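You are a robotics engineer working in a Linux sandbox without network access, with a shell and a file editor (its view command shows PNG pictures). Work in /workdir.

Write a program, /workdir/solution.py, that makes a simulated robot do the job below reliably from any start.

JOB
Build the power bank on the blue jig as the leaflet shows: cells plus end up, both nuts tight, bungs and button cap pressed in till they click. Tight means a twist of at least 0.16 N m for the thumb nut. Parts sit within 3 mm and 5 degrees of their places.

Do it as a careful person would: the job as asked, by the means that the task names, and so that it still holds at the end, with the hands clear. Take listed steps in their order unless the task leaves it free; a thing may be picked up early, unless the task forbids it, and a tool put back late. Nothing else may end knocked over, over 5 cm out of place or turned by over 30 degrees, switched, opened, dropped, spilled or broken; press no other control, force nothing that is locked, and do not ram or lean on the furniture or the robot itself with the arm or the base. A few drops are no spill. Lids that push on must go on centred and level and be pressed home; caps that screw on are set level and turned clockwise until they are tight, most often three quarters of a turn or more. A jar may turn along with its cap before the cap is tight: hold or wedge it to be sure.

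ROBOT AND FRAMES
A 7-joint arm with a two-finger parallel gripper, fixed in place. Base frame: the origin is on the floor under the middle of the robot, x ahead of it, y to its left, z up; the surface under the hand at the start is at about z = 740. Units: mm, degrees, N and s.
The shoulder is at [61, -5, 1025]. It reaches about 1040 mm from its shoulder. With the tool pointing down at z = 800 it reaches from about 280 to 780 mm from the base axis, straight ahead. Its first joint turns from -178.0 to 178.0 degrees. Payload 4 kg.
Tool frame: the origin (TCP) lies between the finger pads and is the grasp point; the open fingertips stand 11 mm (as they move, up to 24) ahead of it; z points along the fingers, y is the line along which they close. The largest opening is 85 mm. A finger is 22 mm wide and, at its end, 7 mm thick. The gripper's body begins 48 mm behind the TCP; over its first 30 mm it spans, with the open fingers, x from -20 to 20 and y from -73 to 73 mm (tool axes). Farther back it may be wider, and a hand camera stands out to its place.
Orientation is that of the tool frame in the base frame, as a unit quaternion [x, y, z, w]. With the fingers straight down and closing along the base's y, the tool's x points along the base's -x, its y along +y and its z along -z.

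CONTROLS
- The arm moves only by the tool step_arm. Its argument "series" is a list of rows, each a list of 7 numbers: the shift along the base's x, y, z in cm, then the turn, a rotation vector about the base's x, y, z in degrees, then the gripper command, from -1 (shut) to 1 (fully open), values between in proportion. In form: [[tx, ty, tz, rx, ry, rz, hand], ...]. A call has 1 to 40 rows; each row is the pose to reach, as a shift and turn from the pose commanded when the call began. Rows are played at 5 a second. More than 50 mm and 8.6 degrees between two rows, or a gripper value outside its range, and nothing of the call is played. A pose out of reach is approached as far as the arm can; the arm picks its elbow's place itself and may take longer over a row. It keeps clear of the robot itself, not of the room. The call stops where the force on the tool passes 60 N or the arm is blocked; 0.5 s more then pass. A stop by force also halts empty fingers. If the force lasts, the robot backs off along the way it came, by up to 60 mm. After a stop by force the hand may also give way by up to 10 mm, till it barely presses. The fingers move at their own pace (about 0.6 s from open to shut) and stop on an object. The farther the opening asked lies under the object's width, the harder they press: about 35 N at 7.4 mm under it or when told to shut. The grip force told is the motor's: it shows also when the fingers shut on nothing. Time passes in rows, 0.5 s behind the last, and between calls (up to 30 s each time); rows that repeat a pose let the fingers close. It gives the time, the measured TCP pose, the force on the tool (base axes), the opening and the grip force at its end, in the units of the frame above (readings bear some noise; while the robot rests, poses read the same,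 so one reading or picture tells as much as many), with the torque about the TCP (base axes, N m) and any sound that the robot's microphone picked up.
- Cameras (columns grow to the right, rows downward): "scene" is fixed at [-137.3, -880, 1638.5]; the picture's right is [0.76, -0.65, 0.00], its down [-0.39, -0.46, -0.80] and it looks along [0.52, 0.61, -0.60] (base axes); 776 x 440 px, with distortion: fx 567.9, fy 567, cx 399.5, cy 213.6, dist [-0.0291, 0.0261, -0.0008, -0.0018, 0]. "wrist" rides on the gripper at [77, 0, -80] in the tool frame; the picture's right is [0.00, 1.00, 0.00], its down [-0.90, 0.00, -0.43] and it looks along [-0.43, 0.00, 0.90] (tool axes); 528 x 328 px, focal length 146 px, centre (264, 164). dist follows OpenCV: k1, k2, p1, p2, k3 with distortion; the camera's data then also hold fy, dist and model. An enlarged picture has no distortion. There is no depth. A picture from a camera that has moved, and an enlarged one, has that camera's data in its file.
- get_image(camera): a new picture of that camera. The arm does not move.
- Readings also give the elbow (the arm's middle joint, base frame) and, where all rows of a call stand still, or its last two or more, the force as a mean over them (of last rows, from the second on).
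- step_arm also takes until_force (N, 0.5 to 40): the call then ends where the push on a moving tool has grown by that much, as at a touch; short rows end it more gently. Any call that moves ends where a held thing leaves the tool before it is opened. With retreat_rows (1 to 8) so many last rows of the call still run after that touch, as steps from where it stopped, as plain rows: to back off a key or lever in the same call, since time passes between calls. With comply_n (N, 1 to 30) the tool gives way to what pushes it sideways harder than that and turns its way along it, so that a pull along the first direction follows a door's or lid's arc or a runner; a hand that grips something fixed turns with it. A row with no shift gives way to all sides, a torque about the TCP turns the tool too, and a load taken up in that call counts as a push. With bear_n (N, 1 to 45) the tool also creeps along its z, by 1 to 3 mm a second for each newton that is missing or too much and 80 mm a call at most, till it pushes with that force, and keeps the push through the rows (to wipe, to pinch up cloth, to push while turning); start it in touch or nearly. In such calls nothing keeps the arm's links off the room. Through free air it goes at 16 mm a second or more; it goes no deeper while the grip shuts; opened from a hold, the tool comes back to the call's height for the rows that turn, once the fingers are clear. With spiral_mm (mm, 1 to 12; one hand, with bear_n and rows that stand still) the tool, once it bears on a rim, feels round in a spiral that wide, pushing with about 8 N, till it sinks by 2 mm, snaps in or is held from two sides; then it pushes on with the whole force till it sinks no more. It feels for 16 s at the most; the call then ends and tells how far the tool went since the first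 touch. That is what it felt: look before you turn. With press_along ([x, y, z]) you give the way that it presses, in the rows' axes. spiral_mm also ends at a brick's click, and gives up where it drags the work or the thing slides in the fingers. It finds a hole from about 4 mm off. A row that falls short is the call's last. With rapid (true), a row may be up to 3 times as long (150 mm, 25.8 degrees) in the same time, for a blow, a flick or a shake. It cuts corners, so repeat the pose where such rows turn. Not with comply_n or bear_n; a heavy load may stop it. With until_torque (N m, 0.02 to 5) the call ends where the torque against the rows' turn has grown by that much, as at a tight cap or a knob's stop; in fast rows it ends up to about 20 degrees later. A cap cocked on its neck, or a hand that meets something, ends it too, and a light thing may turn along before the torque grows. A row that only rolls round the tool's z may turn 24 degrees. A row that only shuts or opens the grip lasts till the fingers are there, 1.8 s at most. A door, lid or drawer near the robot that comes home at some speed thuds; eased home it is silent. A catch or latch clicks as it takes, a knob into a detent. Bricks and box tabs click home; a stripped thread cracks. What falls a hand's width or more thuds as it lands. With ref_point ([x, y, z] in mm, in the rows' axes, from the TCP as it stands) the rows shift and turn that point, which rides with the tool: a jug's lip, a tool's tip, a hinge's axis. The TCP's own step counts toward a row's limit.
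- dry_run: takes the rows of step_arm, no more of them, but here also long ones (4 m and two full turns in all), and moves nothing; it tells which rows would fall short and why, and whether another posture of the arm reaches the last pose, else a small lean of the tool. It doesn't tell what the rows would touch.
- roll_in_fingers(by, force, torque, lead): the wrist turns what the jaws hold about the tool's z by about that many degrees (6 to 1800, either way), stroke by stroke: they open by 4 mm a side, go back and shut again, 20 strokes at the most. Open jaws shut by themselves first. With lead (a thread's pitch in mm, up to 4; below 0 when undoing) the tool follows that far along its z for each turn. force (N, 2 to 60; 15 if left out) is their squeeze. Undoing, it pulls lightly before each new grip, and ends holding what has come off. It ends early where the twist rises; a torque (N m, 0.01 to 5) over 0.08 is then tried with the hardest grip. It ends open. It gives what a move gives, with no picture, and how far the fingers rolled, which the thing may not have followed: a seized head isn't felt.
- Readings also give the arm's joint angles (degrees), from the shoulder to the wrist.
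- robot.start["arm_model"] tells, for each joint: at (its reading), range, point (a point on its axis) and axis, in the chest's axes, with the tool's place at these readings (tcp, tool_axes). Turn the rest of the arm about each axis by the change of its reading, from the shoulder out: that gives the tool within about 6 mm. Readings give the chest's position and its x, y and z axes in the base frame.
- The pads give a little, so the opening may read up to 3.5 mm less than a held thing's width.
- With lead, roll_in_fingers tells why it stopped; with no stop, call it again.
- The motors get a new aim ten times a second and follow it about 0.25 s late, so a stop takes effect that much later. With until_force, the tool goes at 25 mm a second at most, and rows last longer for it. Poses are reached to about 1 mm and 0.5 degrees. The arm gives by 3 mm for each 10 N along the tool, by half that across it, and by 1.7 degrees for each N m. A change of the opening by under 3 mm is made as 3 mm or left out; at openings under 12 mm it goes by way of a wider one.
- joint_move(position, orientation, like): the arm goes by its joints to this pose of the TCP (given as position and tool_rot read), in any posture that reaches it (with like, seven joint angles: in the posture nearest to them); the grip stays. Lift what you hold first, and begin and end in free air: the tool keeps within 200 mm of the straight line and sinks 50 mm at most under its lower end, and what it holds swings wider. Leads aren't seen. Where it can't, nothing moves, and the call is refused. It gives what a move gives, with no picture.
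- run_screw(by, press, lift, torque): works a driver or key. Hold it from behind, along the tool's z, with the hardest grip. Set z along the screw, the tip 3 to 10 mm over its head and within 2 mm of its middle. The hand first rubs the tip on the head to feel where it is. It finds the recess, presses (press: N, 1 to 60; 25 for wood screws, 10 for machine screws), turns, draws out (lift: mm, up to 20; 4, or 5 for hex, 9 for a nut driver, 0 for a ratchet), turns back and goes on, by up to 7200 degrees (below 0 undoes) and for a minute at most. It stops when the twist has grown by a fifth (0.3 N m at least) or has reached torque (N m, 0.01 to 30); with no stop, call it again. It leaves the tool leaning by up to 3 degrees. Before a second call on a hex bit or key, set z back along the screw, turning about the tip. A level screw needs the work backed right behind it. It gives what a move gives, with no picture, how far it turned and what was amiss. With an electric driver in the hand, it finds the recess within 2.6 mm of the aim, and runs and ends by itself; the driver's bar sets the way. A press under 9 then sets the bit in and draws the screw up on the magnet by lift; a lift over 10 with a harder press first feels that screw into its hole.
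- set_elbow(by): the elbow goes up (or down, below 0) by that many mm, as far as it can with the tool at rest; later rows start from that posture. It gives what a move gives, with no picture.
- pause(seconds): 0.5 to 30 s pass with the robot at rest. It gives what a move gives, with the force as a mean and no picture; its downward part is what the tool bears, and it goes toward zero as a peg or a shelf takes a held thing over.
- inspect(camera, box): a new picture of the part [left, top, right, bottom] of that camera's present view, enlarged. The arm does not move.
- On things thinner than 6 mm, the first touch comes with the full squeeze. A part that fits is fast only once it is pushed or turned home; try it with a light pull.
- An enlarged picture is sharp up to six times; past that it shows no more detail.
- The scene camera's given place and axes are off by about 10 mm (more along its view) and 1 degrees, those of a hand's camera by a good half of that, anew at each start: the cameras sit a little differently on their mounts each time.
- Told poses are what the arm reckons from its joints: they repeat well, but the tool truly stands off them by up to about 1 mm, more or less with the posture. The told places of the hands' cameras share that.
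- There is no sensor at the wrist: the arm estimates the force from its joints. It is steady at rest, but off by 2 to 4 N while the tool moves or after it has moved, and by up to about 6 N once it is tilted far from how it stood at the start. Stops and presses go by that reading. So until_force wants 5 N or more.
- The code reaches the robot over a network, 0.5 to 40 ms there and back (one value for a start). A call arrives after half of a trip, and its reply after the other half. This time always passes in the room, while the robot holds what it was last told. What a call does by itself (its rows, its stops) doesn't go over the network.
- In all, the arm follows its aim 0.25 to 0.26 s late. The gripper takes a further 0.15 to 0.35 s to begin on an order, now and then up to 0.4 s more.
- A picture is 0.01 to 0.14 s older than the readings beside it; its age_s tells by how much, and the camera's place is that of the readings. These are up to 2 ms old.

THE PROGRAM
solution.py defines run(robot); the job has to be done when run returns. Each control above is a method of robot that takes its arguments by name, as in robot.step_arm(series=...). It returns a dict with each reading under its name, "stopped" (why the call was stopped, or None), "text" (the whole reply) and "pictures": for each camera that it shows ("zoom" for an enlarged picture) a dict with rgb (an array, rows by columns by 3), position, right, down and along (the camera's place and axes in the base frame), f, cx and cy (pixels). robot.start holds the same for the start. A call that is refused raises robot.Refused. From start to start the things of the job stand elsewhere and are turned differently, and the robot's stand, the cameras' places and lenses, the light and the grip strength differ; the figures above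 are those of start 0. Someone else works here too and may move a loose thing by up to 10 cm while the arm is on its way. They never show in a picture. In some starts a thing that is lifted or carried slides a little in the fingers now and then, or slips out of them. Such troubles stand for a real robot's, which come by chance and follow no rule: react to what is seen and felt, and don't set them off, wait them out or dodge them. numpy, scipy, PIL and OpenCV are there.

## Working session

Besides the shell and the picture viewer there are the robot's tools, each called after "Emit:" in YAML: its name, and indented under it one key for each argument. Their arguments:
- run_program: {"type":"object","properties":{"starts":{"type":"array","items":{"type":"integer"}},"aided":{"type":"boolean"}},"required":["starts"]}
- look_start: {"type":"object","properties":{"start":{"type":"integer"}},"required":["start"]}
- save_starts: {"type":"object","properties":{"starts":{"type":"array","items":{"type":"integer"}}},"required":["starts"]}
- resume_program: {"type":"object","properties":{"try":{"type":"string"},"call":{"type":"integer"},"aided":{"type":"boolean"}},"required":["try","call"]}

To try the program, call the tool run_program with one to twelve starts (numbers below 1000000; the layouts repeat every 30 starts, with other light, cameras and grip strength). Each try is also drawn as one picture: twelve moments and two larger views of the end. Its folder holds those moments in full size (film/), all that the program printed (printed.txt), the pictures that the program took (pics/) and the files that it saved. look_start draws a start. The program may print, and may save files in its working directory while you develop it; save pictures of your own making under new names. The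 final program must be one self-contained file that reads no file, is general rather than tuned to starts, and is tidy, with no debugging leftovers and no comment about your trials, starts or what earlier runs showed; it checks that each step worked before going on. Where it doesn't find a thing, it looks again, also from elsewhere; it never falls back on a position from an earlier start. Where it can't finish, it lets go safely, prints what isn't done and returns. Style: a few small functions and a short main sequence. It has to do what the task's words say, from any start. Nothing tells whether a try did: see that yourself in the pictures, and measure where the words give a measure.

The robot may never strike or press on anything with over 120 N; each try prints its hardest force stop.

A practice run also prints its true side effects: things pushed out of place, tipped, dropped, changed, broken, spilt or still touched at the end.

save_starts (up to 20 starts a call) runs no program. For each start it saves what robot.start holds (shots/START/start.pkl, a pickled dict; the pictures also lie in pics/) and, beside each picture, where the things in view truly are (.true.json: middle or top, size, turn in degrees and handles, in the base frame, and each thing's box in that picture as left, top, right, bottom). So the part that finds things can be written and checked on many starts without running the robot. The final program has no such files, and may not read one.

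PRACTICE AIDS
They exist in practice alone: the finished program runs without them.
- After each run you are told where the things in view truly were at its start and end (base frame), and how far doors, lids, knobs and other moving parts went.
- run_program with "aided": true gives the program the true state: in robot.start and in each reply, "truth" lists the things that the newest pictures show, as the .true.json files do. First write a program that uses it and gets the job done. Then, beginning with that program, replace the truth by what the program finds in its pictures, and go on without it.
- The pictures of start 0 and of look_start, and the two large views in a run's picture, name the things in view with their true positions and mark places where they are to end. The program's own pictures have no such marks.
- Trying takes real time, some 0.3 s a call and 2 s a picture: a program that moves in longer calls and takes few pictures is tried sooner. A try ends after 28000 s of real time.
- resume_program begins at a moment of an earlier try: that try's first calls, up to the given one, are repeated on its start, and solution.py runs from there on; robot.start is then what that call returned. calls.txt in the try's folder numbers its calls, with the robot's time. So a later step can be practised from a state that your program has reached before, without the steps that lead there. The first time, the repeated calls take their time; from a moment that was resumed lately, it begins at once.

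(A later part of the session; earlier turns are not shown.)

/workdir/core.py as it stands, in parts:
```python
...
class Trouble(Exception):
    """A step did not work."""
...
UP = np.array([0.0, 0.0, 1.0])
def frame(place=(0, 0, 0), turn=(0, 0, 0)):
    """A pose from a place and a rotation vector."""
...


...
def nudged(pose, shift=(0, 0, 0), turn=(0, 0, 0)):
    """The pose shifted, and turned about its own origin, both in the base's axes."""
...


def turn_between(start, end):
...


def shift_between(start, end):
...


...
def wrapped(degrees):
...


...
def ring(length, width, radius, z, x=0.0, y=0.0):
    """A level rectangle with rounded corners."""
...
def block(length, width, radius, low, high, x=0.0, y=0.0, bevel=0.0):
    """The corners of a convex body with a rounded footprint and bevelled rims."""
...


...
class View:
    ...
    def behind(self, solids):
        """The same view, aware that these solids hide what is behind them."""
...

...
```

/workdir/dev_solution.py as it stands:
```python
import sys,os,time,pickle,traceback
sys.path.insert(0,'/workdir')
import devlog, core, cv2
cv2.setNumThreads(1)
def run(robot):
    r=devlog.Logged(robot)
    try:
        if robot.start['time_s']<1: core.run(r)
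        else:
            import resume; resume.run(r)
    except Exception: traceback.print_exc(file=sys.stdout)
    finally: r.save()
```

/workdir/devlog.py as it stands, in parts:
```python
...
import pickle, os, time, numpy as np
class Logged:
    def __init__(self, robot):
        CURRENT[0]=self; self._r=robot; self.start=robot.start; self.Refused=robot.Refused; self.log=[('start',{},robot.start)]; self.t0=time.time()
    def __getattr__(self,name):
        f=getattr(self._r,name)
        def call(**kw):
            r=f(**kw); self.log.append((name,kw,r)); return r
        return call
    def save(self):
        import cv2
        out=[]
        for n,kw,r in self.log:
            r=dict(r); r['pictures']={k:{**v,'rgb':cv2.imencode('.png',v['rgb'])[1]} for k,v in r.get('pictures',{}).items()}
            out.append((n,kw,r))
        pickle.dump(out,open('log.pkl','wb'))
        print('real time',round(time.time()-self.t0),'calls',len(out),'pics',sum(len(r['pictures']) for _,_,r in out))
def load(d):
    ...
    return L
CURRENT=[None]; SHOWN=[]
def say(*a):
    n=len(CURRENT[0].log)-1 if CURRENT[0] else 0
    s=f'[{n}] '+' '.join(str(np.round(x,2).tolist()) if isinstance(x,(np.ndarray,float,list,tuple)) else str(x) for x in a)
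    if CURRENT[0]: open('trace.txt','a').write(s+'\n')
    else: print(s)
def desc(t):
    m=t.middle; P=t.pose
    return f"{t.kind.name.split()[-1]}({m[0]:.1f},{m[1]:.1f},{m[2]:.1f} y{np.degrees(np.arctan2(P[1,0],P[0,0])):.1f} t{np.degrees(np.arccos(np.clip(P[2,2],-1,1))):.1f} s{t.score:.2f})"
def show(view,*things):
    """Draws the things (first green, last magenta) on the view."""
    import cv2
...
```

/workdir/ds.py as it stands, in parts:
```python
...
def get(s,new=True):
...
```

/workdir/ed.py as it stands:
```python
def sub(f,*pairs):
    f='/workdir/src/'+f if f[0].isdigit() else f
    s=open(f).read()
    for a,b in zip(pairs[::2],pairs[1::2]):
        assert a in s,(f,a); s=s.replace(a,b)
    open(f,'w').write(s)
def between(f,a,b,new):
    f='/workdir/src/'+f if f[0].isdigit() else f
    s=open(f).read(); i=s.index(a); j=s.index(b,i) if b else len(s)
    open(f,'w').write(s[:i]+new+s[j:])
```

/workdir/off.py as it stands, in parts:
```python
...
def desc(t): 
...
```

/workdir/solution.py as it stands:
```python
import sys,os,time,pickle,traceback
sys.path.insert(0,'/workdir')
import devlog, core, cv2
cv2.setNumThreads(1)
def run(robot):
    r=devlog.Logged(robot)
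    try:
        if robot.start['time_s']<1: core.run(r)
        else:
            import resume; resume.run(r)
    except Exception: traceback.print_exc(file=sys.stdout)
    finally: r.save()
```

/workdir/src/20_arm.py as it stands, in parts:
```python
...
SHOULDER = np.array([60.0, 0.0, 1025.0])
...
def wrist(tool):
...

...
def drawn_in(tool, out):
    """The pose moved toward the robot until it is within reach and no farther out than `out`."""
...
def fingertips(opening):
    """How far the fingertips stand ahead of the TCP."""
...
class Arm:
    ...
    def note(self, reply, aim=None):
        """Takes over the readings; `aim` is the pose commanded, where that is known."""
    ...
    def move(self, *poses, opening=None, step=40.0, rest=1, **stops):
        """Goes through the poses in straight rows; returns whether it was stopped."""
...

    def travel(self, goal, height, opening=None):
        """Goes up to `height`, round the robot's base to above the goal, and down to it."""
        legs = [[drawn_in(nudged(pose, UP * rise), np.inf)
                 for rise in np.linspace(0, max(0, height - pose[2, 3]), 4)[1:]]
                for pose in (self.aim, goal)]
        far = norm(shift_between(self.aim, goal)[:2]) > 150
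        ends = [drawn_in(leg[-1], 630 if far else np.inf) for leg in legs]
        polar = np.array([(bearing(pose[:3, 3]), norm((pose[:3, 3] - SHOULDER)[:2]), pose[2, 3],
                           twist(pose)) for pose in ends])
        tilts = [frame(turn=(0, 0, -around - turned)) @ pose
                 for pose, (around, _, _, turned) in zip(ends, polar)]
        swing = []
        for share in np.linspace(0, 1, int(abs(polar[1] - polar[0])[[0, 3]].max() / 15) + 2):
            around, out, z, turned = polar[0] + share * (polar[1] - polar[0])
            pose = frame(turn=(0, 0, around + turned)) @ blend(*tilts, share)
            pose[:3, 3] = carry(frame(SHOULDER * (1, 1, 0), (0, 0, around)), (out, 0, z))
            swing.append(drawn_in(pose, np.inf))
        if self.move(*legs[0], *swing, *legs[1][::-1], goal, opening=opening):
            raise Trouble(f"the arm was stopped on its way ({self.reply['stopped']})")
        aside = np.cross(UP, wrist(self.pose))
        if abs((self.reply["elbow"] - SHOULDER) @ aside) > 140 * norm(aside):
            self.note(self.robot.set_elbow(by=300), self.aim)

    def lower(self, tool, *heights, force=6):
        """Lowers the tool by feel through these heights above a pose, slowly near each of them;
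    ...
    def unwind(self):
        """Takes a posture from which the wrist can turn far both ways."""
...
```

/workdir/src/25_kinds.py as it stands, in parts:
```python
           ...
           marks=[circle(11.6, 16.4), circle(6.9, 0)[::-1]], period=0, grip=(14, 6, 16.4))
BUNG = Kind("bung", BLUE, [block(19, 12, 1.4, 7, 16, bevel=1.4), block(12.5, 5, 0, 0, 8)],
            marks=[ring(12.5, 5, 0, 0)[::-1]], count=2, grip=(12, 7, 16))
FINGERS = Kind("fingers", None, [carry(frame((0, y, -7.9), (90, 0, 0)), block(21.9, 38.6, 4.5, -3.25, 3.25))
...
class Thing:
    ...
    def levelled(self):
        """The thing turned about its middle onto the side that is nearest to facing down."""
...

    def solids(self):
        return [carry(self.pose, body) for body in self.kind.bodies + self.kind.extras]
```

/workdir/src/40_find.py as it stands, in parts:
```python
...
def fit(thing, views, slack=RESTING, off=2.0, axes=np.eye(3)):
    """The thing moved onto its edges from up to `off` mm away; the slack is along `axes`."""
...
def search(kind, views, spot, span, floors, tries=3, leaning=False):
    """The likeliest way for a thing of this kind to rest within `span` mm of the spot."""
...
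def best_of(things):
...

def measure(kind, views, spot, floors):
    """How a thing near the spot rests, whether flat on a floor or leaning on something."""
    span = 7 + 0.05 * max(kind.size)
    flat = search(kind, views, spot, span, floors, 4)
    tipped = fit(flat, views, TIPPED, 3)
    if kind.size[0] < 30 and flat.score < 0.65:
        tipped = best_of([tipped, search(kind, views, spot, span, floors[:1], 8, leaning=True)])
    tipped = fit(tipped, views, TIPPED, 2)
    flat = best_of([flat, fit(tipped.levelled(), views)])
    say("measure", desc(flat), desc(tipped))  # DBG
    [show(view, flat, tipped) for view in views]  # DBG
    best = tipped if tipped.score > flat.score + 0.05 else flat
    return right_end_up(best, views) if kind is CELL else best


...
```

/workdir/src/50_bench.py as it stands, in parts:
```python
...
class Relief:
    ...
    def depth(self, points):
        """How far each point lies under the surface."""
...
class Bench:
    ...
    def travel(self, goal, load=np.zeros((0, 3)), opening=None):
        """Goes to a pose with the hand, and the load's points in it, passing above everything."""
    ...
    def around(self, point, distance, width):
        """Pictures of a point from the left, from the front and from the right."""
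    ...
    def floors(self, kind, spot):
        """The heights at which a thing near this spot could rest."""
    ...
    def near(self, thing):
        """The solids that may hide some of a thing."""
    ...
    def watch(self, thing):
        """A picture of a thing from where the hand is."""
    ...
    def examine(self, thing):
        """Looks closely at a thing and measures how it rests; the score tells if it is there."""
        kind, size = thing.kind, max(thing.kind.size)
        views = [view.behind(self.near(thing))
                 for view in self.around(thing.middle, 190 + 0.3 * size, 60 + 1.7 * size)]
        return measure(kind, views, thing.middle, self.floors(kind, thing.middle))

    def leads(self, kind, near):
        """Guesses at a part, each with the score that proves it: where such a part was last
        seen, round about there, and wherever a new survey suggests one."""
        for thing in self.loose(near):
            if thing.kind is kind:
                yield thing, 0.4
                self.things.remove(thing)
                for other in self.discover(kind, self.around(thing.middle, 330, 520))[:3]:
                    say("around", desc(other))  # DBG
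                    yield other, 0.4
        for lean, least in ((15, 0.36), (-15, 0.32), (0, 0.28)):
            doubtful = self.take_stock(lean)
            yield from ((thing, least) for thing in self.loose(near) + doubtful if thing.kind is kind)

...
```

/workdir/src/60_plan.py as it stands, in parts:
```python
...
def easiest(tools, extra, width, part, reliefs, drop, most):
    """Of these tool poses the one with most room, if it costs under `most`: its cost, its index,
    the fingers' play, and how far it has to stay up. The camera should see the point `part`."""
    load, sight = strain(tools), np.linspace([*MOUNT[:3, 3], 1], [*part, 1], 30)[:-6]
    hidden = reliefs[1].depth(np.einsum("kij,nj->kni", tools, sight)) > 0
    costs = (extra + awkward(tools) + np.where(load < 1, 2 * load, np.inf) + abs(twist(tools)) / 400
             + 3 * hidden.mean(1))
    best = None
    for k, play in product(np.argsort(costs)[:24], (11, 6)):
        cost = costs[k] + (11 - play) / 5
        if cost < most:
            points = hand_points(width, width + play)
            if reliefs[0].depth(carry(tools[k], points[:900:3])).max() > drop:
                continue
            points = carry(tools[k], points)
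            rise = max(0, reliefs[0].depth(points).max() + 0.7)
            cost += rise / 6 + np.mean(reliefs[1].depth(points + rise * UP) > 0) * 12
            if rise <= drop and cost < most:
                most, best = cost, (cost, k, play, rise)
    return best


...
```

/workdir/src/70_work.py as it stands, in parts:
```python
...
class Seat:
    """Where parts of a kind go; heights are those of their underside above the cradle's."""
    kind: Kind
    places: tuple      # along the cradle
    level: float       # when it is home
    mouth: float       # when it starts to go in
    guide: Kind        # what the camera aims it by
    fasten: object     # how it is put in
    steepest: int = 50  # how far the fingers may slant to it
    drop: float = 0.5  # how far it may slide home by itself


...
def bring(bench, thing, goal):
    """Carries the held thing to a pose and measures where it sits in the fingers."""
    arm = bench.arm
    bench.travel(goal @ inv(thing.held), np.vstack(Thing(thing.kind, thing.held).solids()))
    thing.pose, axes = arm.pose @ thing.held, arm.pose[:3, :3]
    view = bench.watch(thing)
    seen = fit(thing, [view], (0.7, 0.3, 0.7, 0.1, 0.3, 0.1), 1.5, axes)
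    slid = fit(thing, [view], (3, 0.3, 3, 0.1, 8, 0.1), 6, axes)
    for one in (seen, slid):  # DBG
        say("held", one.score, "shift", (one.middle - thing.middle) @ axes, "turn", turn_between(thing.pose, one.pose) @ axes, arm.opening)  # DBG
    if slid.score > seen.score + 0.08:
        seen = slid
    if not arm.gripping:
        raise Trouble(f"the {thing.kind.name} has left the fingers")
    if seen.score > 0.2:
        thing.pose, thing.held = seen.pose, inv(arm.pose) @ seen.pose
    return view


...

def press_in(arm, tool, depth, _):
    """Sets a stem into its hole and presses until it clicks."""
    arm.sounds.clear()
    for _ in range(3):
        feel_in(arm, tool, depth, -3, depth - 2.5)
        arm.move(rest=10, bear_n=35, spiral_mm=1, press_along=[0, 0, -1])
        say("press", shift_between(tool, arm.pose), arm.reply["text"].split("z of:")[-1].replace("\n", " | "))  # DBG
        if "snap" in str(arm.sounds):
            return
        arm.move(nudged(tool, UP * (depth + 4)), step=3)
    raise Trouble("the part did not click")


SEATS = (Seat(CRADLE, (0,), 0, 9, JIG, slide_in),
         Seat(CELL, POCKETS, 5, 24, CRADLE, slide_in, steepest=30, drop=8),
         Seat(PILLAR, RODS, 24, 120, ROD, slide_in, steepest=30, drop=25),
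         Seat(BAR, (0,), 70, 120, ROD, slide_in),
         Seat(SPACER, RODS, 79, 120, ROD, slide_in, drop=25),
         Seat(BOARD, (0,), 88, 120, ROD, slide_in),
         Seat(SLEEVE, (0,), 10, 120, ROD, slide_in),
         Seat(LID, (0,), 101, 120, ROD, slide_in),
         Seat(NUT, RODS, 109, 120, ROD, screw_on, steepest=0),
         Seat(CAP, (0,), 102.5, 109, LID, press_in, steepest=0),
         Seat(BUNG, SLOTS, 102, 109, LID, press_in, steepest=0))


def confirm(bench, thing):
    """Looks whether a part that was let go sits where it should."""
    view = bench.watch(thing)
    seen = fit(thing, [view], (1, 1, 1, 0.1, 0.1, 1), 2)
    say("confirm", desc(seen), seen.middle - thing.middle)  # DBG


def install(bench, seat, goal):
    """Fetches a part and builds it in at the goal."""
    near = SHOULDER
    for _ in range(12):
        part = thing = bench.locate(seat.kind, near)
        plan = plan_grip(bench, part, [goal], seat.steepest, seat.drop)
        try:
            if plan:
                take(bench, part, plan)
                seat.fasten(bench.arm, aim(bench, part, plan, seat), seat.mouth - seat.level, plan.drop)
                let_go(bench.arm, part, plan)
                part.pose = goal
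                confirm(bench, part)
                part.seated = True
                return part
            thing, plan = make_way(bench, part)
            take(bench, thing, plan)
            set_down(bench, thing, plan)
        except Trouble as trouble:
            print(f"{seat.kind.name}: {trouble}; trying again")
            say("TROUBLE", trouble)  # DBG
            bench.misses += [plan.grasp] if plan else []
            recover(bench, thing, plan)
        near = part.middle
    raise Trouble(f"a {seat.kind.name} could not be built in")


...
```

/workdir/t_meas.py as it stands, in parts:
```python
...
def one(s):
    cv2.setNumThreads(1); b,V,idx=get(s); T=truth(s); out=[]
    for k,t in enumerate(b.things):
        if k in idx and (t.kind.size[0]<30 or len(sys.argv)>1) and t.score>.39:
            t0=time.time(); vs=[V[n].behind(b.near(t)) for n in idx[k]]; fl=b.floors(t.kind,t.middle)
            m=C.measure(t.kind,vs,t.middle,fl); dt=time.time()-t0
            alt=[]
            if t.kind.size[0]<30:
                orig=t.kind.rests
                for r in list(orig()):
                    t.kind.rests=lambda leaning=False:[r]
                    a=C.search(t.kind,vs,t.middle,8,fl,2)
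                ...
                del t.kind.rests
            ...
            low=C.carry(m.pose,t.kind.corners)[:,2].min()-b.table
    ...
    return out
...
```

View /tmp/m.png

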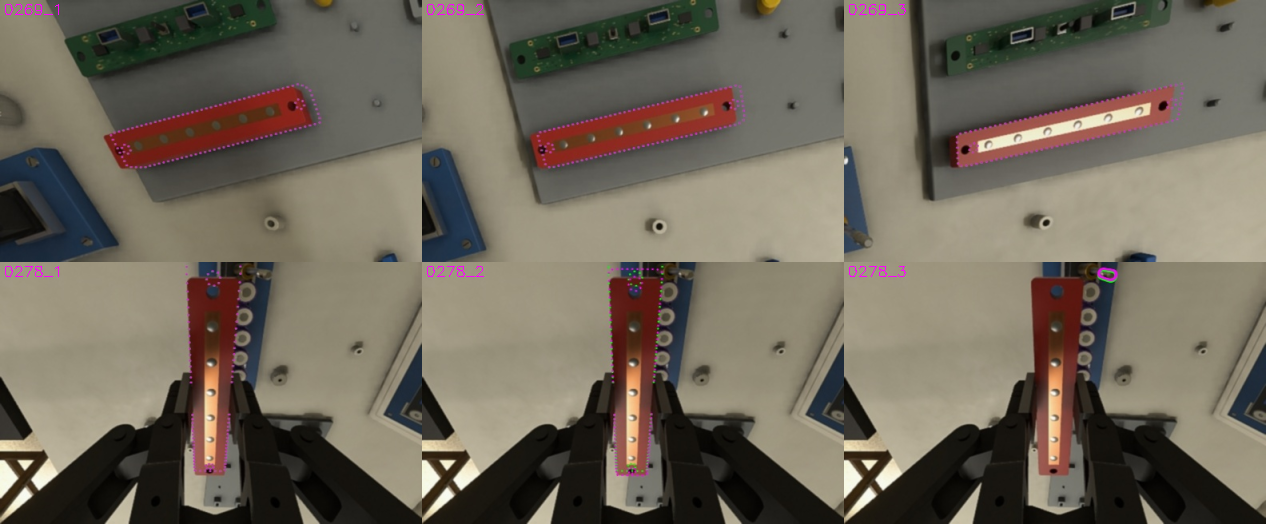

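```bash
cd /workdir && python - <<'E'
import sys; sys.path.insert(0,'/workdir')
from ed import *
sub('25_kinds.py',"[block(19, 12, 1.4, 7, 16, bevel=1.4), block(12.5, 5, 0, 0, 8)],\n            marks=[ring(12.5, 5, 0, 0)[::-1]]","[block(19, 12, 1.8, 7, 16, bevel=0.9), block(12.5, 4.7, 0, 0, 8)],\n            marks=[ring(12.5, 4.7, 0, 0)[::-1]]",
'''    def solids(self):''','''    def shifts(self):
        """The thing, and if it is long also shifted along itself, where a fit may settle apart."""
        return [Thing(self.kind, self.pose @ frame((x, 0, 0)))
                for x in ((0, -6, 6) if self.kind.size[0] > 100 else (0,))]

    def solids(self):''')
sub('40_find.py','''def measure(kind, views, spot, floors):
    """How a thing near the spot rests, whether flat on a floor or leaning on something."""
    span = 7 + 0.05 * max(kind.size)
    flat = search(kind, views, spot, span, floors, 4)
''','''def measure(guess, views, floors):
    """How a thing near the guess rests, whether flat on a floor or leaning on something."""
    kind, spot, span = guess.kind, guess.middle, 7 + 0.05 * max(guess.kind.size)
    flat = search(kind, views, spot, span, floors, 4)
    flat = best_of(fit(start, views) for start in (*flat.shifts(), guess.levelled()))
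''')
sub('50_bench.py','''        kind, size = thing.kind, max(thing.kind.size)
        views = [view''','''        size = max(thing.kind.size)
        views = [view''',"measure(kind, views, thing.middle, self.floors(kind, thing.middle))","measure(thing, views, self.floors(thing.kind, thing.middle))",
"((15, 0.36), (-15, 0.32), (0, 0.28))","((15, 0.37), (-15, 0.34), (0, 0.31))")
sub('t_meas.py',"C.measure(t.kind,vs,t.middle,fl)","C.measure(t,vs,fl)")
sub('20_arm.py','''    def travel(self, goal, height, opening=None):
        """Goes up to `height`, round the robot's base to above the goal, and down to it."""
        legs''','''    def travel(self, goal, height, opening=None):
        """Goes to a pose by way of `height`, and rights the arm's posture where it has to."""
        self.swing(goal, height, opening)
        if norm(turn_between(goal, self.pose)) > 30:
            self.move(drawn_in(nudged(self.pose, UP * max(height + 60 - self.pose[2, 3], 0)), np.inf))
            self.unwind()
            self.swing(goal, height, opening)
        aside = np.cross(UP, wrist(self.pose))
        if abs((self.reply["elbow"] - SHOULDER) @ aside) > 140 * norm(aside):
            self.note(self.robot.set_elbow(by=300), self.aim)

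    def swing(self, goal, height, opening):
        """Goes up to `height`, round the robot's base to above the goal, and down to it."""
        legs''','''        tilts = [frame(''','''        last_joint = self.reply["joint angles"][-1]
        polar[0, 3] = last_joint + wrapped(polar[0, 3] - last_joint)
        tilts = [frame(''','''reply['stopped']})")
        aside = np.cross(UP, wrist(self.pose))
        if abs((self.reply["elbow"] - SHOULDER) @ aside) > 140 * norm(aside):
            self.note(self.robot.set_elbow(by=300), self.aim)
''','''reply['stopped']})")
''',"        swing = []\n","        arc = []\n","swing.append(","arc.append(","*legs[0], *swing,","*legs[0], *arc,")
sub('60_plan.py','''            rise = max(0, reliefs[0].depth(points).max() + 0.7)
            cost += rise / 6 + np.mean(reliefs[1].depth(points + rise * UP) > 0) * 12
            if rise <= drop and cost < most:
''','''            depth = reliefs[0].depth(points).max() + 0.7
            rise = max(0, depth)
            cost += rise / 6 + np.mean(reliefs[1].depth(points + rise * UP) > 0) * 12
            if depth <= drop and cost < most:
''')
sub('70_work.py',"    drop: float = 0.5  # how far it may slide home by itself","    drop: float = 0.5  # how far it may slide home by itself; below 0, room to press it farther",
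"press_in, steepest=0)","press_in, steepest=0, drop=-2.3)",
'''    slid = fit(thing, [view], (3, 0.3, 3, 0.1, 8, 0.1), 6, axes)
''','''    sideways = np.cross(axes[:, 1], UP)
    slid = best_of(fit(Thing(thing.kind, nudged(start.pose, -sunk * UP)), [view], (1, 0.3, 4, 0.1, 8, 0.1),
                       4, np.c_[sideways, axes[:, 1], np.cross(sideways, axes[:, 1])])
                   for start in thing.shifts() for sunk in (0, 5))
''',"seen.score + 0.08","seen.score + 0.12")
between('70_work.py','def press_in','SEATS =','''def press_in(arm, tool, depth, _):
    """Sets a stem into its hole and presses until it clicks: in the grip, else with the fingertips."""
    arm.sounds.clear()
    for _ in range(3):
        arm.move(nudged(arm.aim, 2 * UP), nudged(tool, UP * (depth + 4)), step=3)
        arm.lower(tool, depth, -1)
        arm.move(rest=10, bear_n=35, spiral_mm=3, press_along=[0, 0, -1])
        say("press", shift_between(tool, arm.pose), arm.reply["text"].split("first touch")[-1][:20], arm.reply.get("heard"), arm.reply["stopped"])  # DBG
        if "snap" in str(arm.sounds):
            return
        if arm.gripping and shift_between(tool, arm.pose)[2] < depth - 4:
            break
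    else:
        raise Trouble("the part did not go in")
    tool = arm.pose
    arm.move(opening=arm.opening + 10, rest=3)
    arm.move(nudged(tool, 20 * UP), step=8)
    arm.move(opening=0, rest=3)
    arm.lower(tool, 7, 3, -2)
    arm.move(rest=15, bear_n=45)
    say("fingertips", shift_between(tool, arm.pose), arm.reply.get("heard"), arm.reply["wrist_force"], arm.reply["stopped"])  # DBG
    arm.move(nudged(tool, 15 * UP), step=8)
    if "snap" not in str(arm.sounds):
        print("No click was heard.")


''')
between('70_work.py','def confirm','def install','''def confirm(bench, thing):
    """Looks whether a part that was let go sits where it should; if in doubt, from round about."""
    slack = (1, 1, 1, 0.1, 0.1, 1)
    seen = fit(thing, [bench.watch(thing)], slack)
    say("confirm", desc(seen), seen.middle - thing.middle)  # DBG
    if seen.score < 0.35:
        views = bench.around(thing.middle, 230, 60 + 1.5 * max(thing.kind.size))
        if fit(thing, [view.behind(bench.near(thing)) for view in views], slack).score < 0.25:
            raise Trouble(f"the {thing.kind.name} is not in its place")


''')
E
python build.py; for d in runs/020* runs/019*; do echo $d $(stat -c %w $d | cut -c12-19) $(stat -c %y $d/printed.txt | cut -c12-19) $(grep real $d/printed.txt); done; free -m
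```

```text
1386 lines
runs/020_start11 12:58:19 13:06:41 real time 501 calls 168 pics 78
runs/020_start13 12:58:01 13:06:46 real time 524 calls 174 pics 78
runs/020_start14 12:58:17 13:06:42 real time 504 calls 168 pics 78
runs/020_start16 12:58:17 13:07:03 real time 525 calls 174 pics 78
runs/020_start18 12:58:19 13:06:01 real time 461 calls 168 pics 78
runs/020_start3 12:58:36 13:06:49 real time 492 calls 169 pics 78
runs/020_start6 12:58:35 13:06:47 real time 490 calls 174 pics 78
runs/020_start7 12:58:02 13:06:25 real time 502 calls 170 pics 78
runs/020_start8 12:58:01 13:06:16 real time 493 calls 171 pics 75
runs/020_start9 12:58:02 13:06:37 real time 515 calls 173 pics 78
runs/019_start1 12:09:26 12:23:24 real time 837 calls 395 pics 85
runs/019_start2 12:09:10 12:19:52 real time 641 calls 302 pics 98
runs/019_start3 12:09:10 12:48:49 real time 2379 calls 693 pics 122
runs/019_start4 12:09:28 12:20:08 real time 640 calls 265 pics 76
runs/019_start5 12:09:11 12:48:28 real time 2357 calls 824 pics 127
runs/019_start6 12:09:09 12:19:07 real time 597 calls 237 pics 69
               total        used        free      shared  buff/cache   available
Mem:            3984         343        3535          13         334        3640
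Swap:              0           0           0
```

```bash
cd /workdir && python - <<'E'
import sys; sys.path.insert(0,'/workdir')
from ed import *
sub('devlog.py',"r=f(**kw); self.log.append((name,kw,r)); return r","r=f(**kw); self.log.append((name,kw,pack(r)))\n            if time.time()-self.t0>4500: raise RuntimeError('dev time limit')\n            return r",
"self.log=[('start',{},robot.start)]","self.log=[('start',{},pack(robot.start))]",
'''        out=[]
        for n,kw,r in self.log:
            r=dict(r); r['pictures']={k:{**v,'rgb':cv2.imencode('.png',v['rgb'])[1]} for k,v in r.get('pictures',{}).items()}
            out.append((n,kw,r))
''','''        out=self.log
''',"class Logged:","def pack(r):\n    import cv2\n    r=dict(r); r['pictures']={k:{**v,'rgb':cv2.imencode('.png',v['rgb'])[1]} for k,v in r.get('pictures',{}).items()}; return r\nclass Logged:",
"'calls',len(out),","'cpu',round(time.process_time()),'MB',__import__('resource').getrusage(0).ru_maxrss//1024,'calls',len(out),",
"    else: print(s)\n","    else: print(s)\n    if a[0]=='=====': TR[0]=0\n    if a[0]=='TROUBLE':\n        TR[0]+=1\n        if TR[0]>=5: raise RuntimeError('dev trouble limit')\n","CURRENT=[None];","TR=[0]; CURRENT=[None];")
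sub('dev_solution.py',"    except Exception: traceback","    except RuntimeError as e: print(e)\n    except Exception: traceback")
E
cp dev_solution.py solution.py
```

```text
(no output)
```

Emit:
run_program:
  starts: [1,2,4,5,7,8,10,11,13,14]

```text
start 1: the program ran to its end; ended at 1502 s after 619 calls; force stops 0; side effects: pb bung1 is still touched; picture: runs/022_start1/film.png
truly, at the start (base frame, mm): cell cradle middle [595.0, 326.0, 800.0], turned -69.0 degrees; round cell middle [324.0, 345.0, 772.0], turned 18.0 degrees; round cell middle [401.0, 237.0, 780.0], turned -54.0 degrees; round cell middle [541.0, 196.0, 772.0], turned -17.0 degrees; round cell middle [741.0, 426.0, 772.0], turned 172.0 degrees; round cell middle [450.0, 224.0, 780.0], turned 96.0 degrees; round cell middle [633.0, 42.0, 772.0], turned 130.0 degrees; brass pillar middle [456.0, 73.0, 763.0], turned 29.0 degrees; nylon spacer middle [375.0, -290.0, 744.0], turned -144.0 degrees; brass pillar middle [523.0, 437.0, 763.0], turned -101.0 degrees; nylon spacer middle [444.0, -437.0, 744.0], turned 73.0 degrees; contact bar middle [459.0, -154.0, 760.0], turned -89.0 degrees; booster board middle [524.0, -152.0, 762.0], turned -89.0 degrees; case sleeve middle [750.0, 245.0, 785.0], turned -104.0 degrees; port lid middle [589.0, -151.0, 760.0], turned -89.0 degrees; thumb nut middle [429.0, -267.0, 754.0], turned -120.0 degrees
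truly, at the end (base frame, mm): cell cradle middle [546.0, 55.0, 812.0], turned -90.0 degrees; booster board middle [546.0, 56.0, 846.0], turned 90.0 degrees; case sleeve middle [546.0, 56.0, 807.0], turned -90.0 degrees; port lid middle [547.0, 56.0, 857.0], turned 90.0 degrees; thumb nut middle [546.0, -14.0, 867.0], turned -103.0 degrees; thumb nut middle [546.0, 124.0, 867.0], turned 65.0 degrees; dust bung middle [695.0, -383.0, 746.0], turned 103.0 degrees; dust bung middle [529.0, -38.0, 938.0], turned 51.0 degrees; button cap middle [547.0, 56.0, 862.0], turned 58.0 degrees; kit board middle [528.0, -217.0, 749.0], turned -89.0 degrees; cell stand middle [419.0, 206.0, 751.0], turned -104.0 degrees; leaflet middle [913.0, 14.0, 873.0], turned -88.0 degrees
cell: the arm was stopped on its way (stopped in row 12: the held thing left the tool; the commanded pose is now the measured one); trying again
bung: the arm was stopped on its way (stopped in row 13: the held thing left the tool; the commanded pose is now the measured one); trying again
Not done: it found no way there; nothing moved
real time 2654 cpu 124 MB 362 calls 619 pics 179

start 2: the program ran to its end; ended at 592 s after 297 calls; force stops 0; side effects: none; picture: runs/022_start2/film.png
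truly, at the start (base frame, mm): cell cradle middle [565.0, 562.0, 800.0], turned -24.0 degrees; round cell middle [410.0, 442.0, 772.0], turned 140.0 degrees; round cell middle [511.0, 380.0, 780.0], turned -40.0 degrees; round cell middle [328.0, 186.0, 772.0], turned 6.0 degrees; round cell middle [561.0, 430.0, 780.0], turned 60.0 degrees; round cell middle [561.0, 380.0, 780.0], turned 110.0 degrees; round cell middle [742.0, 184.0, 772.0], turned -113.0 degrees; brass pillar middle [664.0, 51.0, 763.0], turned 77.0 degrees; nylon spacer middle [472.0, -276.0, 746.0], turned 96.0 degrees; nylon spacer middle [751.0, -352.0, 744.0], turned -160.0 degrees; contact bar middle [523.0, -120.0, 760.0], turned -90.0 degrees; booster board middle [588.0, -120.0, 762.0], turned -90.0 degrees; case sleeve middle [698.0, 391.0, 785.0], turned -99.0 degrees; port lid middle [653.0, -120.0, 760.0], turned -90.0 degrees; thumb nut middle [440.0, -18.0, 746.0], turned 83.0 degrees; thumb nut middle [702.0, -307.0, 751.0], turned 158.0 degrees
truly, at the end (base frame, mm): cell cradle middle [289.0, -394.0, 750.0], turned -46.0 degrees; round cell middle [410.0, 442.0, 772.0], turned 140.0 degrees; round cell middle [511.0, 380.0, 780.0], turned -40.0 degrees; round cell middle [328.0, 186.0, 772.0], turned 6.0 degrees; round cell middle [561.0, 430.0, 780.0], turned 60.0 degrees; round cell middle [561.0, 380.0, 780.0], turned 110.0 degrees; round cell middle [742.0, 184.0, 772.0], turned -113.0 degrees; brass pillar middle [664.0, 51.0, 763.0], turned 77.0 degrees; nylon spacer middle [472.0, -276.0, 746.0], turned 96.0 degrees; brass pillar middle [774.0, 510.0, 763.0], turned -83.0 degrees; nylon spacer middle [751.0, -352.0, 744.0], turned -160.0 degrees; contact bar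 middle [523.0, -120.0, 760.0], turned -90.0 degrees; booster board middle [588.0, -120.0, 762.0], turned -90.0 degrees; case sleeve middle [698.0, 391.0, 785.0], turned -99.0 degrees; port lid middle [653.0, -120.0, 760.0], turned -90.0 degrees; thumb nut middle [440.0, -18.0, 746.0], turned 83.0 degrees
cradle: the arm was stopped on its way (stopped in row 5: the held thing left the tool; the commanded pose is now the measured one); trying again
Not done: no cradle was found
real time 933 cpu 188 MB 391 calls 298 pics 129

start 4: the program ran to its end; ended at 1651 s after 686 calls; force stops 0; side effects: none; picture: runs/022_start4/film.png
truly, at the start (base frame, mm): cell cradle middle [428.0, 481.0, 800.0], turned 93.0 degrees; round cell middle [416.0, 328.0, 772.0], turned -154.0 degrees; round cell middle [450.0, 279.0, 772.0], turned 113.0 degrees; round cell middle [390.0, 48.0, 772.0], turned -147.0 degrees; round cell middle [566.0, 448.0, 772.0], turned 54.0 degrees; round cell middle [610.0, 268.0, 772.0], turned 37.0 degrees; round cell middle [656.0, 67.0, 772.0], turned -82.0 degrees; brass pillar middle [451.0, 84.0, 763.0], turned -166.0 degrees; nylon spacer middle [400.0, -288.0, 744.0], turned -28.0 degrees; brass pillar middle [635.0, 16.0, 763.0], turned -38.0 degrees; nylon spacer middle [495.0, -274.0, 752.0], turned -114.0 degrees; contact bar middle [523.0, -169.0, 760.0], turned -90.0 degrees; booster board middle [588.0, -170.0, 762.0], turned -90.0 degrees; case sleeve middle [678.0, 300.0, 785.0], turned 85.0 degrees; port lid middle [653.0, -170.0, 760.0], turned -90.0 degrees; thumb nut middle [752.0, -177.0, 746.0], turned -122.0 degrees
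truly, at the end (base frame, mm): cell cradle middle [546.0, 55.0, 812.0], turned 90.0 degrees; case sleeve middle [546.0, 55.0, 807.0], turned 90.0 degrees; port lid middle [547.0, 55.0, 857.0], turned 90.0 degrees; thumb nut middle [547.0, 124.0, 867.0], turned -119.0 degrees; thumb nut middle [546.0, -14.0, 867.0], turned -133.0 degrees; dust bung middle [547.0, 87.0, 862.0], turned -90.0 degrees; dust bung middle [547.0, 23.0, 862.0], turned 90.0 degrees; button cap middle [547.0, 55.0, 862.0], turned -13.0 degrees; cell stand middle [536.0, 305.0, 751.0], turned -90.0 degrees; leaflet middle [897.0, 48.0, 873.0], turned -86.0 degrees; kit board middle [591.0, -235.0, 749.0], turned -90.0 degrees
thumb nut: the arm was stopped on its way (stopped in row 9: the held thing left the tool; the commanded pose is now the measured one); trying again
bung: the arm was stopped on its way (stopped in row 10: the held thing left the tool; the commanded pose is now the measured one); trying again
bung: the arm was stopped on its way (stopped in row 12: the held thing left the tool; the commanded pose is now the measured one); trying again
Done.
real time 2857 cpu 132 MB 361 calls 687 pics 207

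start 5: the program ran to its end; ended at 1397 s after 577 calls; force stops 0; side effects: none; picture: runs/022_start5/film.png
truly, at the start (base frame, mm): cell cradle middle [664.0, 210.0, 800.0], turned -28.0 degrees; round cell middle [556.0, 402.0, 772.0], turned 49.0 degrees; round cell middle [430.0, 269.0, 780.0], turned -49.0 degrees; round cell middle [422.0, 219.0, 780.0], turned 1.0 degrees; round cell middle [678.0, 422.0, 772.0], turned 144.0 degrees; round cell middle [479.0, 261.0, 780.0], turned 101.0 degrees; round cell middle [715.0, -12.0, 772.0], turned -114.0 degrees; brass pillar middle [408.0, 384.0, 763.0], turned -166.0 degrees; nylon spacer middle [625.0, -358.0, 752.0], turned -33.0 degrees; brass pillar middle [566.0, 367.0, 763.0], turned -171.0 degrees; contact bar middle [528.0, -208.0, 760.0], turned -89.0 degrees; booster board middle [593.0, -207.0, 762.0], turned -89.0 degrees; case sleeve middle [828.0, 360.0, 785.0], turned -131.0 degrees; port lid middle [658.0, -206.0, 760.0], turned -89.0 degrees; thumb nut middle [636.0, -63.0, 746.0], turned 52.0 degrees; thumb nut middle [699.0, -318.0, 754.0], turned -56.0 degrees
truly, at the end (base frame, mm): cell cradle middle [546.0, 5.0, 812.0], turned 90.0 degrees; case sleeve middle [547.0, 5.0, 807.0], turned 90.0 degrees; port lid middle [547.0, 4.0, 857.0], turned 90.0 degrees; thumb nut middle [547.0, -64.0, 867.0], turned 13.0 degrees; thumb nut middle [546.0, 74.0, 867.0], turned -122.0 degrees; dust bung middle [547.0, 36.0, 862.0], turned -90.0 degrees; dust bung middle [547.0, -28.0, 862.0], turned 90.0 degrees; button cap middle [547.0, 4.0, 862.0], turned 120.0 degrees; cell stand middle [451.0, 240.0, 751.0], turned -99.0 degrees; leaflet middle [896.0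, -79.0, 873.0], turned -89.0 degrees; kit board middle [597.0, -272.0, 749.0], turned -89.0 degrees
Done.
real time 2550 cpu 96 MB 369 calls 578 pics 167

start 7: the program ran to its end; ended at 1484 s after 615 calls; force stops 0; side effects: none; picture: runs/022_start7/film.png
truly, at the start (base frame, mm): cell cradle middle [682.0, 270.0, 800.0], turned 12.0 degrees; round cell middle [350.0, 265.0, 772.0], turned 52.0 degrees; round cell middle [469.0, 218.0, 772.0], turned -136.0 degrees; round cell middle [622.0, 438.0, 772.0], turned -109.0 degrees; round cell middle [631.0, 351.0, 772.0], turned -10.0 degrees; round cell middle [715.0, 83.0, 772.0], turned -161.0 degrees; brass pillar middle [376.0, 327.0, 763.0], turned -129.0 degrees; nylon spacer middle [364.0, -83.0, 746.0], turned 105.0 degrees; brass pillar middle [667.0, 21.0, 763.0], turned -160.0 degrees; nylon spacer middle [697.0, -9.0, 744.0], turned -104.0 degrees; contact bar middle [432.0, -150.0, 760.0], turned -76.0 degrees; booster board middle [495.0, -135.0, 762.0], turned -76.0 degrees; case sleeve middle [723.0, 412.0, 785.0], turned -106.0 degrees; port lid middle [558.0, -119.0, 760.0], turned -76.0 degrees; thumb nut middle [690.0, -187.0, 746.0], turned -100.0 degrees; thumb nut middle [847.0, -264.0, 746.0], turned -17.0 degrees
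truly, at the end (base frame, mm): cell cradle middle [547.0, 105.0, 812.0], turned 90.0 degrees; case sleeve middle [547.0, 105.0, 807.0], turned -90.0 degrees; port lid middle [547.0, 105.0, 857.0], turned 90.0 degrees; thumb nut middle [547.0, 36.0, 867.0], turned -102.0 degrees; thumb nut middle [547.0, 174.0, 867.0], turned 43.0 degrees; dust bung middle [547.0, 73.0, 862.0], turned 90.0 degrees; dust bung middle [547.0, 137.0, 862.0], turned 90.0 degrees; button cap middle [547.0, 105.0, 862.0], turned -119.0 degrees; cell stand middle [536.0, 355.0, 751.0], turned -90.0 degrees; leaflet middle [905.0, 56.0, 873.0], turned -91.0 degrees; kit board middle [513.0, -197.0, 749.0], turned -76.0 degrees
Done.
real time 2646 cpu 105 MB 362 calls 616 pics 177

start 8: the program ran to its end; ended at 1973 s after 817 calls; force stops 0; side effects: none; picture: runs/022_start8/film.png
truly, at the start (base frame, mm): cell cradle middle [666.0, 458.0, 800.0], turned -73.0 degrees; round cell middle [383.0, 439.0, 772.0], turned 170.0 degrees; round cell middle [316.0, 422.0, 772.0], turned -49.0 degrees; round cell middle [511.0, 430.0, 780.0], turned 10.0 degrees; round cell middle [430.0, 597.0, 772.0], turned 63.0 degrees; round cell middle [596.0, 479.0, 772.0], turned -21.0 degrees; round cell middle [682.0, 304.0, 772.0], turned -5.0 degrees; brass pillar middle [385.0, 177.0, 763.0], turned 163.0 degrees; nylon spacer middle [345.0, 1.0, 744.0], turned -173.0 degrees; brass pillar middle [439.0, 476.0, 763.0], turned 38.0 degrees; nylon spacer middle [392.0, -201.0, 744.0], turned -18.0 degrees; contact bar middle [523.0, -20.0, 760.0], turned -90.0 degrees; booster board middle [588.0, -20.0, 762.0], turned -90.0 degrees; case sleeve middle [802.0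, 568.0, 785.0], turned 39.0 degrees; port lid middle [653.0, -20.0, 760.0], turned -90.0 degrees; thumb nut middle [625.0, 255.0, 746.0], turned -158.0 degrees
truly, at the end (base frame, mm): cell cradle middle [546.0, 205.0, 812.0], turned -90.0 degrees; case sleeve middle [546.0, 204.0, 807.0], turned 90.0 degrees; port lid middle [546.0, 205.0, 857.0], turned 90.0 degrees; thumb nut middle [545.0, 136.0, 867.0], turned 162.0 degrees; thumb nut middle [545.0, 274.0, 867.0], turned 7.0 degrees; dust bung middle [546.0, 173.0, 862.0], turned 91.0 degrees; dust bung middle [546.0, 237.0, 862.0], turned -90.0 degrees; button cap middle [546.0, 205.0, 862.0], turned 69.0 degrees; cell stand middle [536.0, 455.0, 751.0], turned -90.0 degrees; leaflet middle [848.0, 203.0, 873.0], turned -86.0 degrees; kit board middle [591.0, -85.0, 749.0], turned -90.0 degrees
cell: the arm was stopped on its way (stopped in row 11: the held thing left the tool; the commanded pose is now the measured one); trying again
cell: the arm was stopped on its way (stopped in row 10: the held thing left the tool; the commanded pose is now the measured one); trying again
cell: the arm was stopped on its way (stopped in row 8: the held thing left the tool; the commanded pose is now the measured one); trying again
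thumb nut: the arm was stopped on its way (stopped in row 13: the held thing left the tool; the commanded pose is now the measured one); trying again
Done.
real time 3207 cpu 198 MB 387 calls 818 pics 241

start 10: the program ran to its end; ended at 1424 s after 567 calls; force stops 0; side effects: none; picture: runs/022_start10/film.png
truly, at the start (base frame, mm): cell cradle middle [653.0, 296.0, 800.0], turned -95.0 degrees; round cell middle [292.0, 490.0, 772.0], turned 111.0 degrees; round cell middle [372.0, 338.0, 772.0], turned -78.0 degrees; round cell middle [511.0, 380.0, 780.0], turned 10.0 degrees; round cell middle [659.0, 578.0, 772.0], turned -11.0 degrees; round cell middle [561.0, 430.0, 780.0], turned 110.0 degrees; round cell middle [716.0, 314.0, 772.0], turned 90.0 degrees; brass pillar middle [348.0, 229.0, 763.0], turned 47.0 degrees; nylon spacer middle [765.0, -47.0, 744.0], turned 166.0 degrees; brass pillar middle [453.0, 413.0, 763.0], turned 108.0 degrees; nylon spacer middle [396.0, 130.0, 744.0], turned 178.0 degrees; contact bar middle [523.0, -70.0, 760.0], turned -90.0 degrees; booster board middle [588.0, -70.0, 762.0], turned -90.0 degrees; case sleeve middle [755.0, 527.0, 785.0], turned 57.0 degrees; port lid middle [653.0, -70.0, 760.0], turned -90.0 degrees; thumb nut middle [830.0, -121.0, 746.0], turned 137.0 degrees
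truly, at the end (base frame, mm): cell cradle middle [546.0, 155.0, 812.0], turned 90.0 degrees; case sleeve middle [547.0, 155.0, 807.0], turned 90.0 degrees; port lid middle [547.0, 156.0, 857.0], turned 90.0 degrees; thumb nut middle [547.0, 86.0, 867.0], turned 123.0 degrees; dust bung middle [479.0, -196.0, 749.0], turned -34.0 degrees; dust bung middle [537.0, 33.0, 746.0], turned 83.0 degrees; button cap middle [547.0, 156.0, 862.0], turned -165.0 degrees; kit board middle [591.0, -135.0, 749.0], turned -90.0 degrees; cell stand middle [536.0, 405.0, 751.0], turned -90.0 degrees
pillar: the arm was stopped on its way (stopped in row 3: the held thing left the tool; the commanded pose is now the measured one); trying again
sleeve: the sleeve did not come up; trying again
bung: there is no way to grip the bung; trying again
bung: there is no way to grip the bung; trying again
bung: there is no way to grip the bung; trying again
bung: there is no way to grip the bung; trying again
bung: there is no way to grip the bung; trying again
dev trouble limit
real time 2608 cpu 115 MB 370 calls 568 pics 168

start 11: the program ran to its end; ended at 1038 s after 585 calls; force stops 0; side effects: none; picture: runs/022_start11/film.png
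truly, at the start (base frame, mm): cell cradle middle [344.0, 346.0, 800.0], turned 60.0 degrees; round cell middle [630.0, 493.0, 772.0], turned -82.0 degrees; round cell middle [511.0, 480.0, 780.0], turned -40.0 degrees; round cell middle [457.0, 250.0, 772.0], turned 25.0 degrees; round cell middle [535.0, 625.0, 772.0], turned -152.0 degrees; round cell middle [561.0, 480.0, 780.0], turned 110.0 degrees; round cell middle [688.0, 225.0, 772.0], turned -61.0 degrees; brass pillar middle [418.0, 184.0, 763.0], turned -162.0 degrees; nylon spacer middle [730.0, -80.0, 744.0], turned 79.0 degrees; brass pillar middle [461.0, 328.0, 763.0], turned 115.0 degrees; nylon spacer middle [742.0, -282.0, 744.0], turned 30.0 degrees; contact bar middle [523.0, -20.0, 760.0], turned -90.0 degrees; booster board middle [588.0, -20.0, 762.0], turned -90.0 degrees; case sleeve middle [695.0, 533.0, 785.0], turned 98.0 degrees; port lid middle [653.0, -20.0, 760.0], turned -90.0 degrees; thumb nut middle [775.0, -51.0, 746.0], turned -77.0 degrees
truly, at the end (base frame, mm): cell cradle middle [546.0, 205.0, 812.0], turned 90.0 degrees; round cell middle [546.0, 236.0, 789.0], turned -28.0 degrees; round cell middle [546.0, 173.0, 789.0], turned 9.0 degrees; round cell middle [546.0, 152.0, 789.0], turned 86.0 degrees; round cell middle [546.0, 257.0, 789.0], turned -115.0 degrees; round cell middle [546.0, 215.0, 789.0], turned 161.0 degrees; round cell middle [546.0, 193.0, 789.0], turned 12.0 degrees; brass pillar middle [547.0, 136.0, 799.0], turned 84.0 degrees; brass pillar middle [546.0, 274.0, 799.0], turned 161.0 degrees; contact bar middle [547.0, 205.0, 827.0], turned 90.0 degrees; booster board middle [547.0, 205.0, 846.0], turned 90.0 degrees; case sleeve middle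 [287.0, 430.0, 756.0], turned 117.0 degrees; port lid middle [653.0, -20.0, 760.0], turned -90.0 degrees; thumb nut middle [775.0, -51.0, 746.0], turned -77.0 degrees; thumb nut middle [688.0, -158.0, 754.0], turned -67.0 degrees; dust bung middle [713.0, -210.0, 746.0], turned 36.0 degrees
cradle: the arm was stopped on its way (stopped in row 4: the held thing left the tool; the commanded pose is now the measured one); trying again
sleeve: the arm was stopped on its way (stopped in row 7: the held thing left the tool; the commanded pose is now the measured one); trying again
sleeve: the arm was stopped on its way (stopped in row 20: the held thing left the tool; the commanded pose is now the measured one); trying again
Not done: no sleeve was found
real time 1480 cpu 158 MB 370 calls 586 pics 213

start 13: the program ran to its end; ended at 466 s after 257 calls; force stops 0; side effects: pb cell3 is still touched; picture: runs/022_start13/film.png
truly, at the start (base frame, mm): cell cradle middle [728.0, 218.0, 800.0], turned 56.0 degrees; round cell middle [451.0, 521.0, 772.0], turned 62.0 degrees; round cell middle [383.0, 304.0, 772.0], turned 116.0 degrees; round cell middle [380.0, 254.0, 772.0], turned 123.0 degrees; round cell middle [668.0, 596.0, 772.0], turned -16.0 degrees; round cell middle [561.0, 430.0, 780.0], turned 110.0 degrees; round cell middle [638.0, 295.0, 772.0], turned 11.0 degrees; brass pillar middle [485.0, 73.0, 763.0], turned 10.0 degrees; nylon spacer middle [444.0, -231.0, 744.0], turned -176.0 degrees; brass pillar middle [646.0, 439.0, 763.0], turned 53.0 degrees; nylon spacer middle [407.0, 31.0, 744.0], turned 138.0 degrees; contact bar middle [558.0, -75.0, 760.0], turned -92.0 degrees; booster board middle [623.0,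 -78.0, 762.0], turned -92.0 degrees; case sleeve middle [788.0, 509.0, 785.0], turned -151.0 degrees; port lid middle [688.0, -81.0, 760.0], turned -92.0 degrees; thumb nut middle [786.0, -118.0, 746.0], turned -179.0 degrees
truly, at the end (base frame, mm): cell cradle middle [546.0, 155.0, 812.0], turned -90.0 degrees; round cell middle [546.0, 165.0, 789.0], turned -161.0 degrees; round cell middle [546.0, 124.0, 789.0], turned 148.0 degrees; round cell middle [546.0, 102.0, 789.0], turned 179.0 degrees; round cell middle [539.0, 360.0, 994.0], turned -61.0 degrees; round cell middle [547.0, 186.0, 789.0], turned 150.0 degrees; round cell middle [547.0, 144.0, 789.0], turned 53.0 degrees; brass pillar middle [485.0, 73.0, 763.0], turned 10.0 degrees; nylon spacer middle [444.0, -231.0, 744.0], turned -176.0 degrees; brass pillar middle [646.0, 439.0, 763.0], turned 53.0 degrees; nylon spacer middle [407.0, 31.0, 744.0], turned 138.0 degrees; contact bar middle [558.0, -75.0, 760.0], turned -92.0 degrees; booster board middle [623.0, -78.0, 762.0], turned -92.0 degrees; case sleeve middle [788.0, 509.0, 785.0], turned -151.0 degrees; port lid middle [688.0, -81.0, 760.0], turned -92.0 degrees; thumb nut middle [786.0, -118.0, 746.0], turned -179.0 degrees
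cradle: the cradle did not come up; trying again
cell: the arm was stopped on its way (stopped in row 15: the held thing left the tool; the commanded pose is now the measured one); trying again
Not done: it found no way there; nothing moved
real time 765 cpu 73 MB 374 calls 257 pics 86

start 14: the program ran to its end; ended at 505 s after 271 calls; force stops 0; side effects: none; picture: runs/022_start14/film.png
truly, at the start (base frame, mm): cell cradle middle [712.0, 105.0, 800.0], turned -81.0 degrees; round cell middle [498.0, 515.0, 772.0], turned 84.0 degrees; round cell middle [413.0, 399.0, 772.0], turned 60.0 degrees; round cell middle [511.0, 330.0, 780.0], turned 10.0 degrees; round cell middle [631.0, 486.0, 772.0], turned -88.0 degrees; round cell middle [742.0, 259.0, 772.0], turned 77.0 degrees; round cell middle [672.0, 324.0, 772.0], turned -27.0 degrees; brass pillar middle [654.0, 372.0, 763.0], turned 52.0 degrees; nylon spacer middle [630.0, -398.0, 744.0], turned -100.0 degrees; brass pillar middle [455.0, 212.0, 763.0], turned -23.0 degrees; nylon spacer middle [418.0, -19.0, 744.0], turned 173.0 degrees; contact bar middle [532.0, -114.0, 760.0], turned -85.0 degrees; booster board middle [597.0, -108.0, 762.0], turned -85.0 degrees; case sleeve middle [754.0, 410.0, 785.0], turned -68.0 degrees; port lid middle [661.0, -103.0, 760.0], turned -85.0 degrees; thumb nut middle [721.0, -390.0, 746.0], turned 148.0 degrees
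truly, at the end (base frame, mm): cell cradle middle [547.0, 105.0, 812.0], turned 90.0 degrees; round cell middle [546.0, 95.0, 789.0], turned 115.0 degrees; round cell middle [546.0, 53.0, 789.0], turned 101.0 degrees; round cell middle [547.0, 73.0, 789.0], turned 55.0 degrees; round cell middle [547.0, 158.0, 789.0], turned 138.0 degrees; round cell middle [546.0, 136.0, 789.0], turned 166.0 degrees; round cell middle [546.0, 116.0, 789.0], turned 29.0 degrees; nylon spacer middle [630.0, -398.0, 744.0], turned -100.0 degrees; brass pillar middle [547.0, 37.0, 799.0], turned -141.0 degrees; nylon spacer middle [418.0, -19.0, 744.0], turned 173.0 degrees; contact bar middle [547.0, 106.0, 827.0], turned 90.0 degrees; booster board middle [597.0, -108.0, 762.0], turned -85.0 degrees; case sleeve middle [754.0, 410.0, 785.0], turned -68.0 degrees; port lid middle [661.0, -103.0, 760.0], turned -85.0 degrees; thumb nut middle [721.0, -390.0, 746.0], turned 148.0 degrees; thumb nut middle [688.0, -315.0, 754.0], turned 12.0 degrees
Not done: it found no way there; nothing moved
real time 832 cpu 76 MB 363 calls 271 pics 88
```

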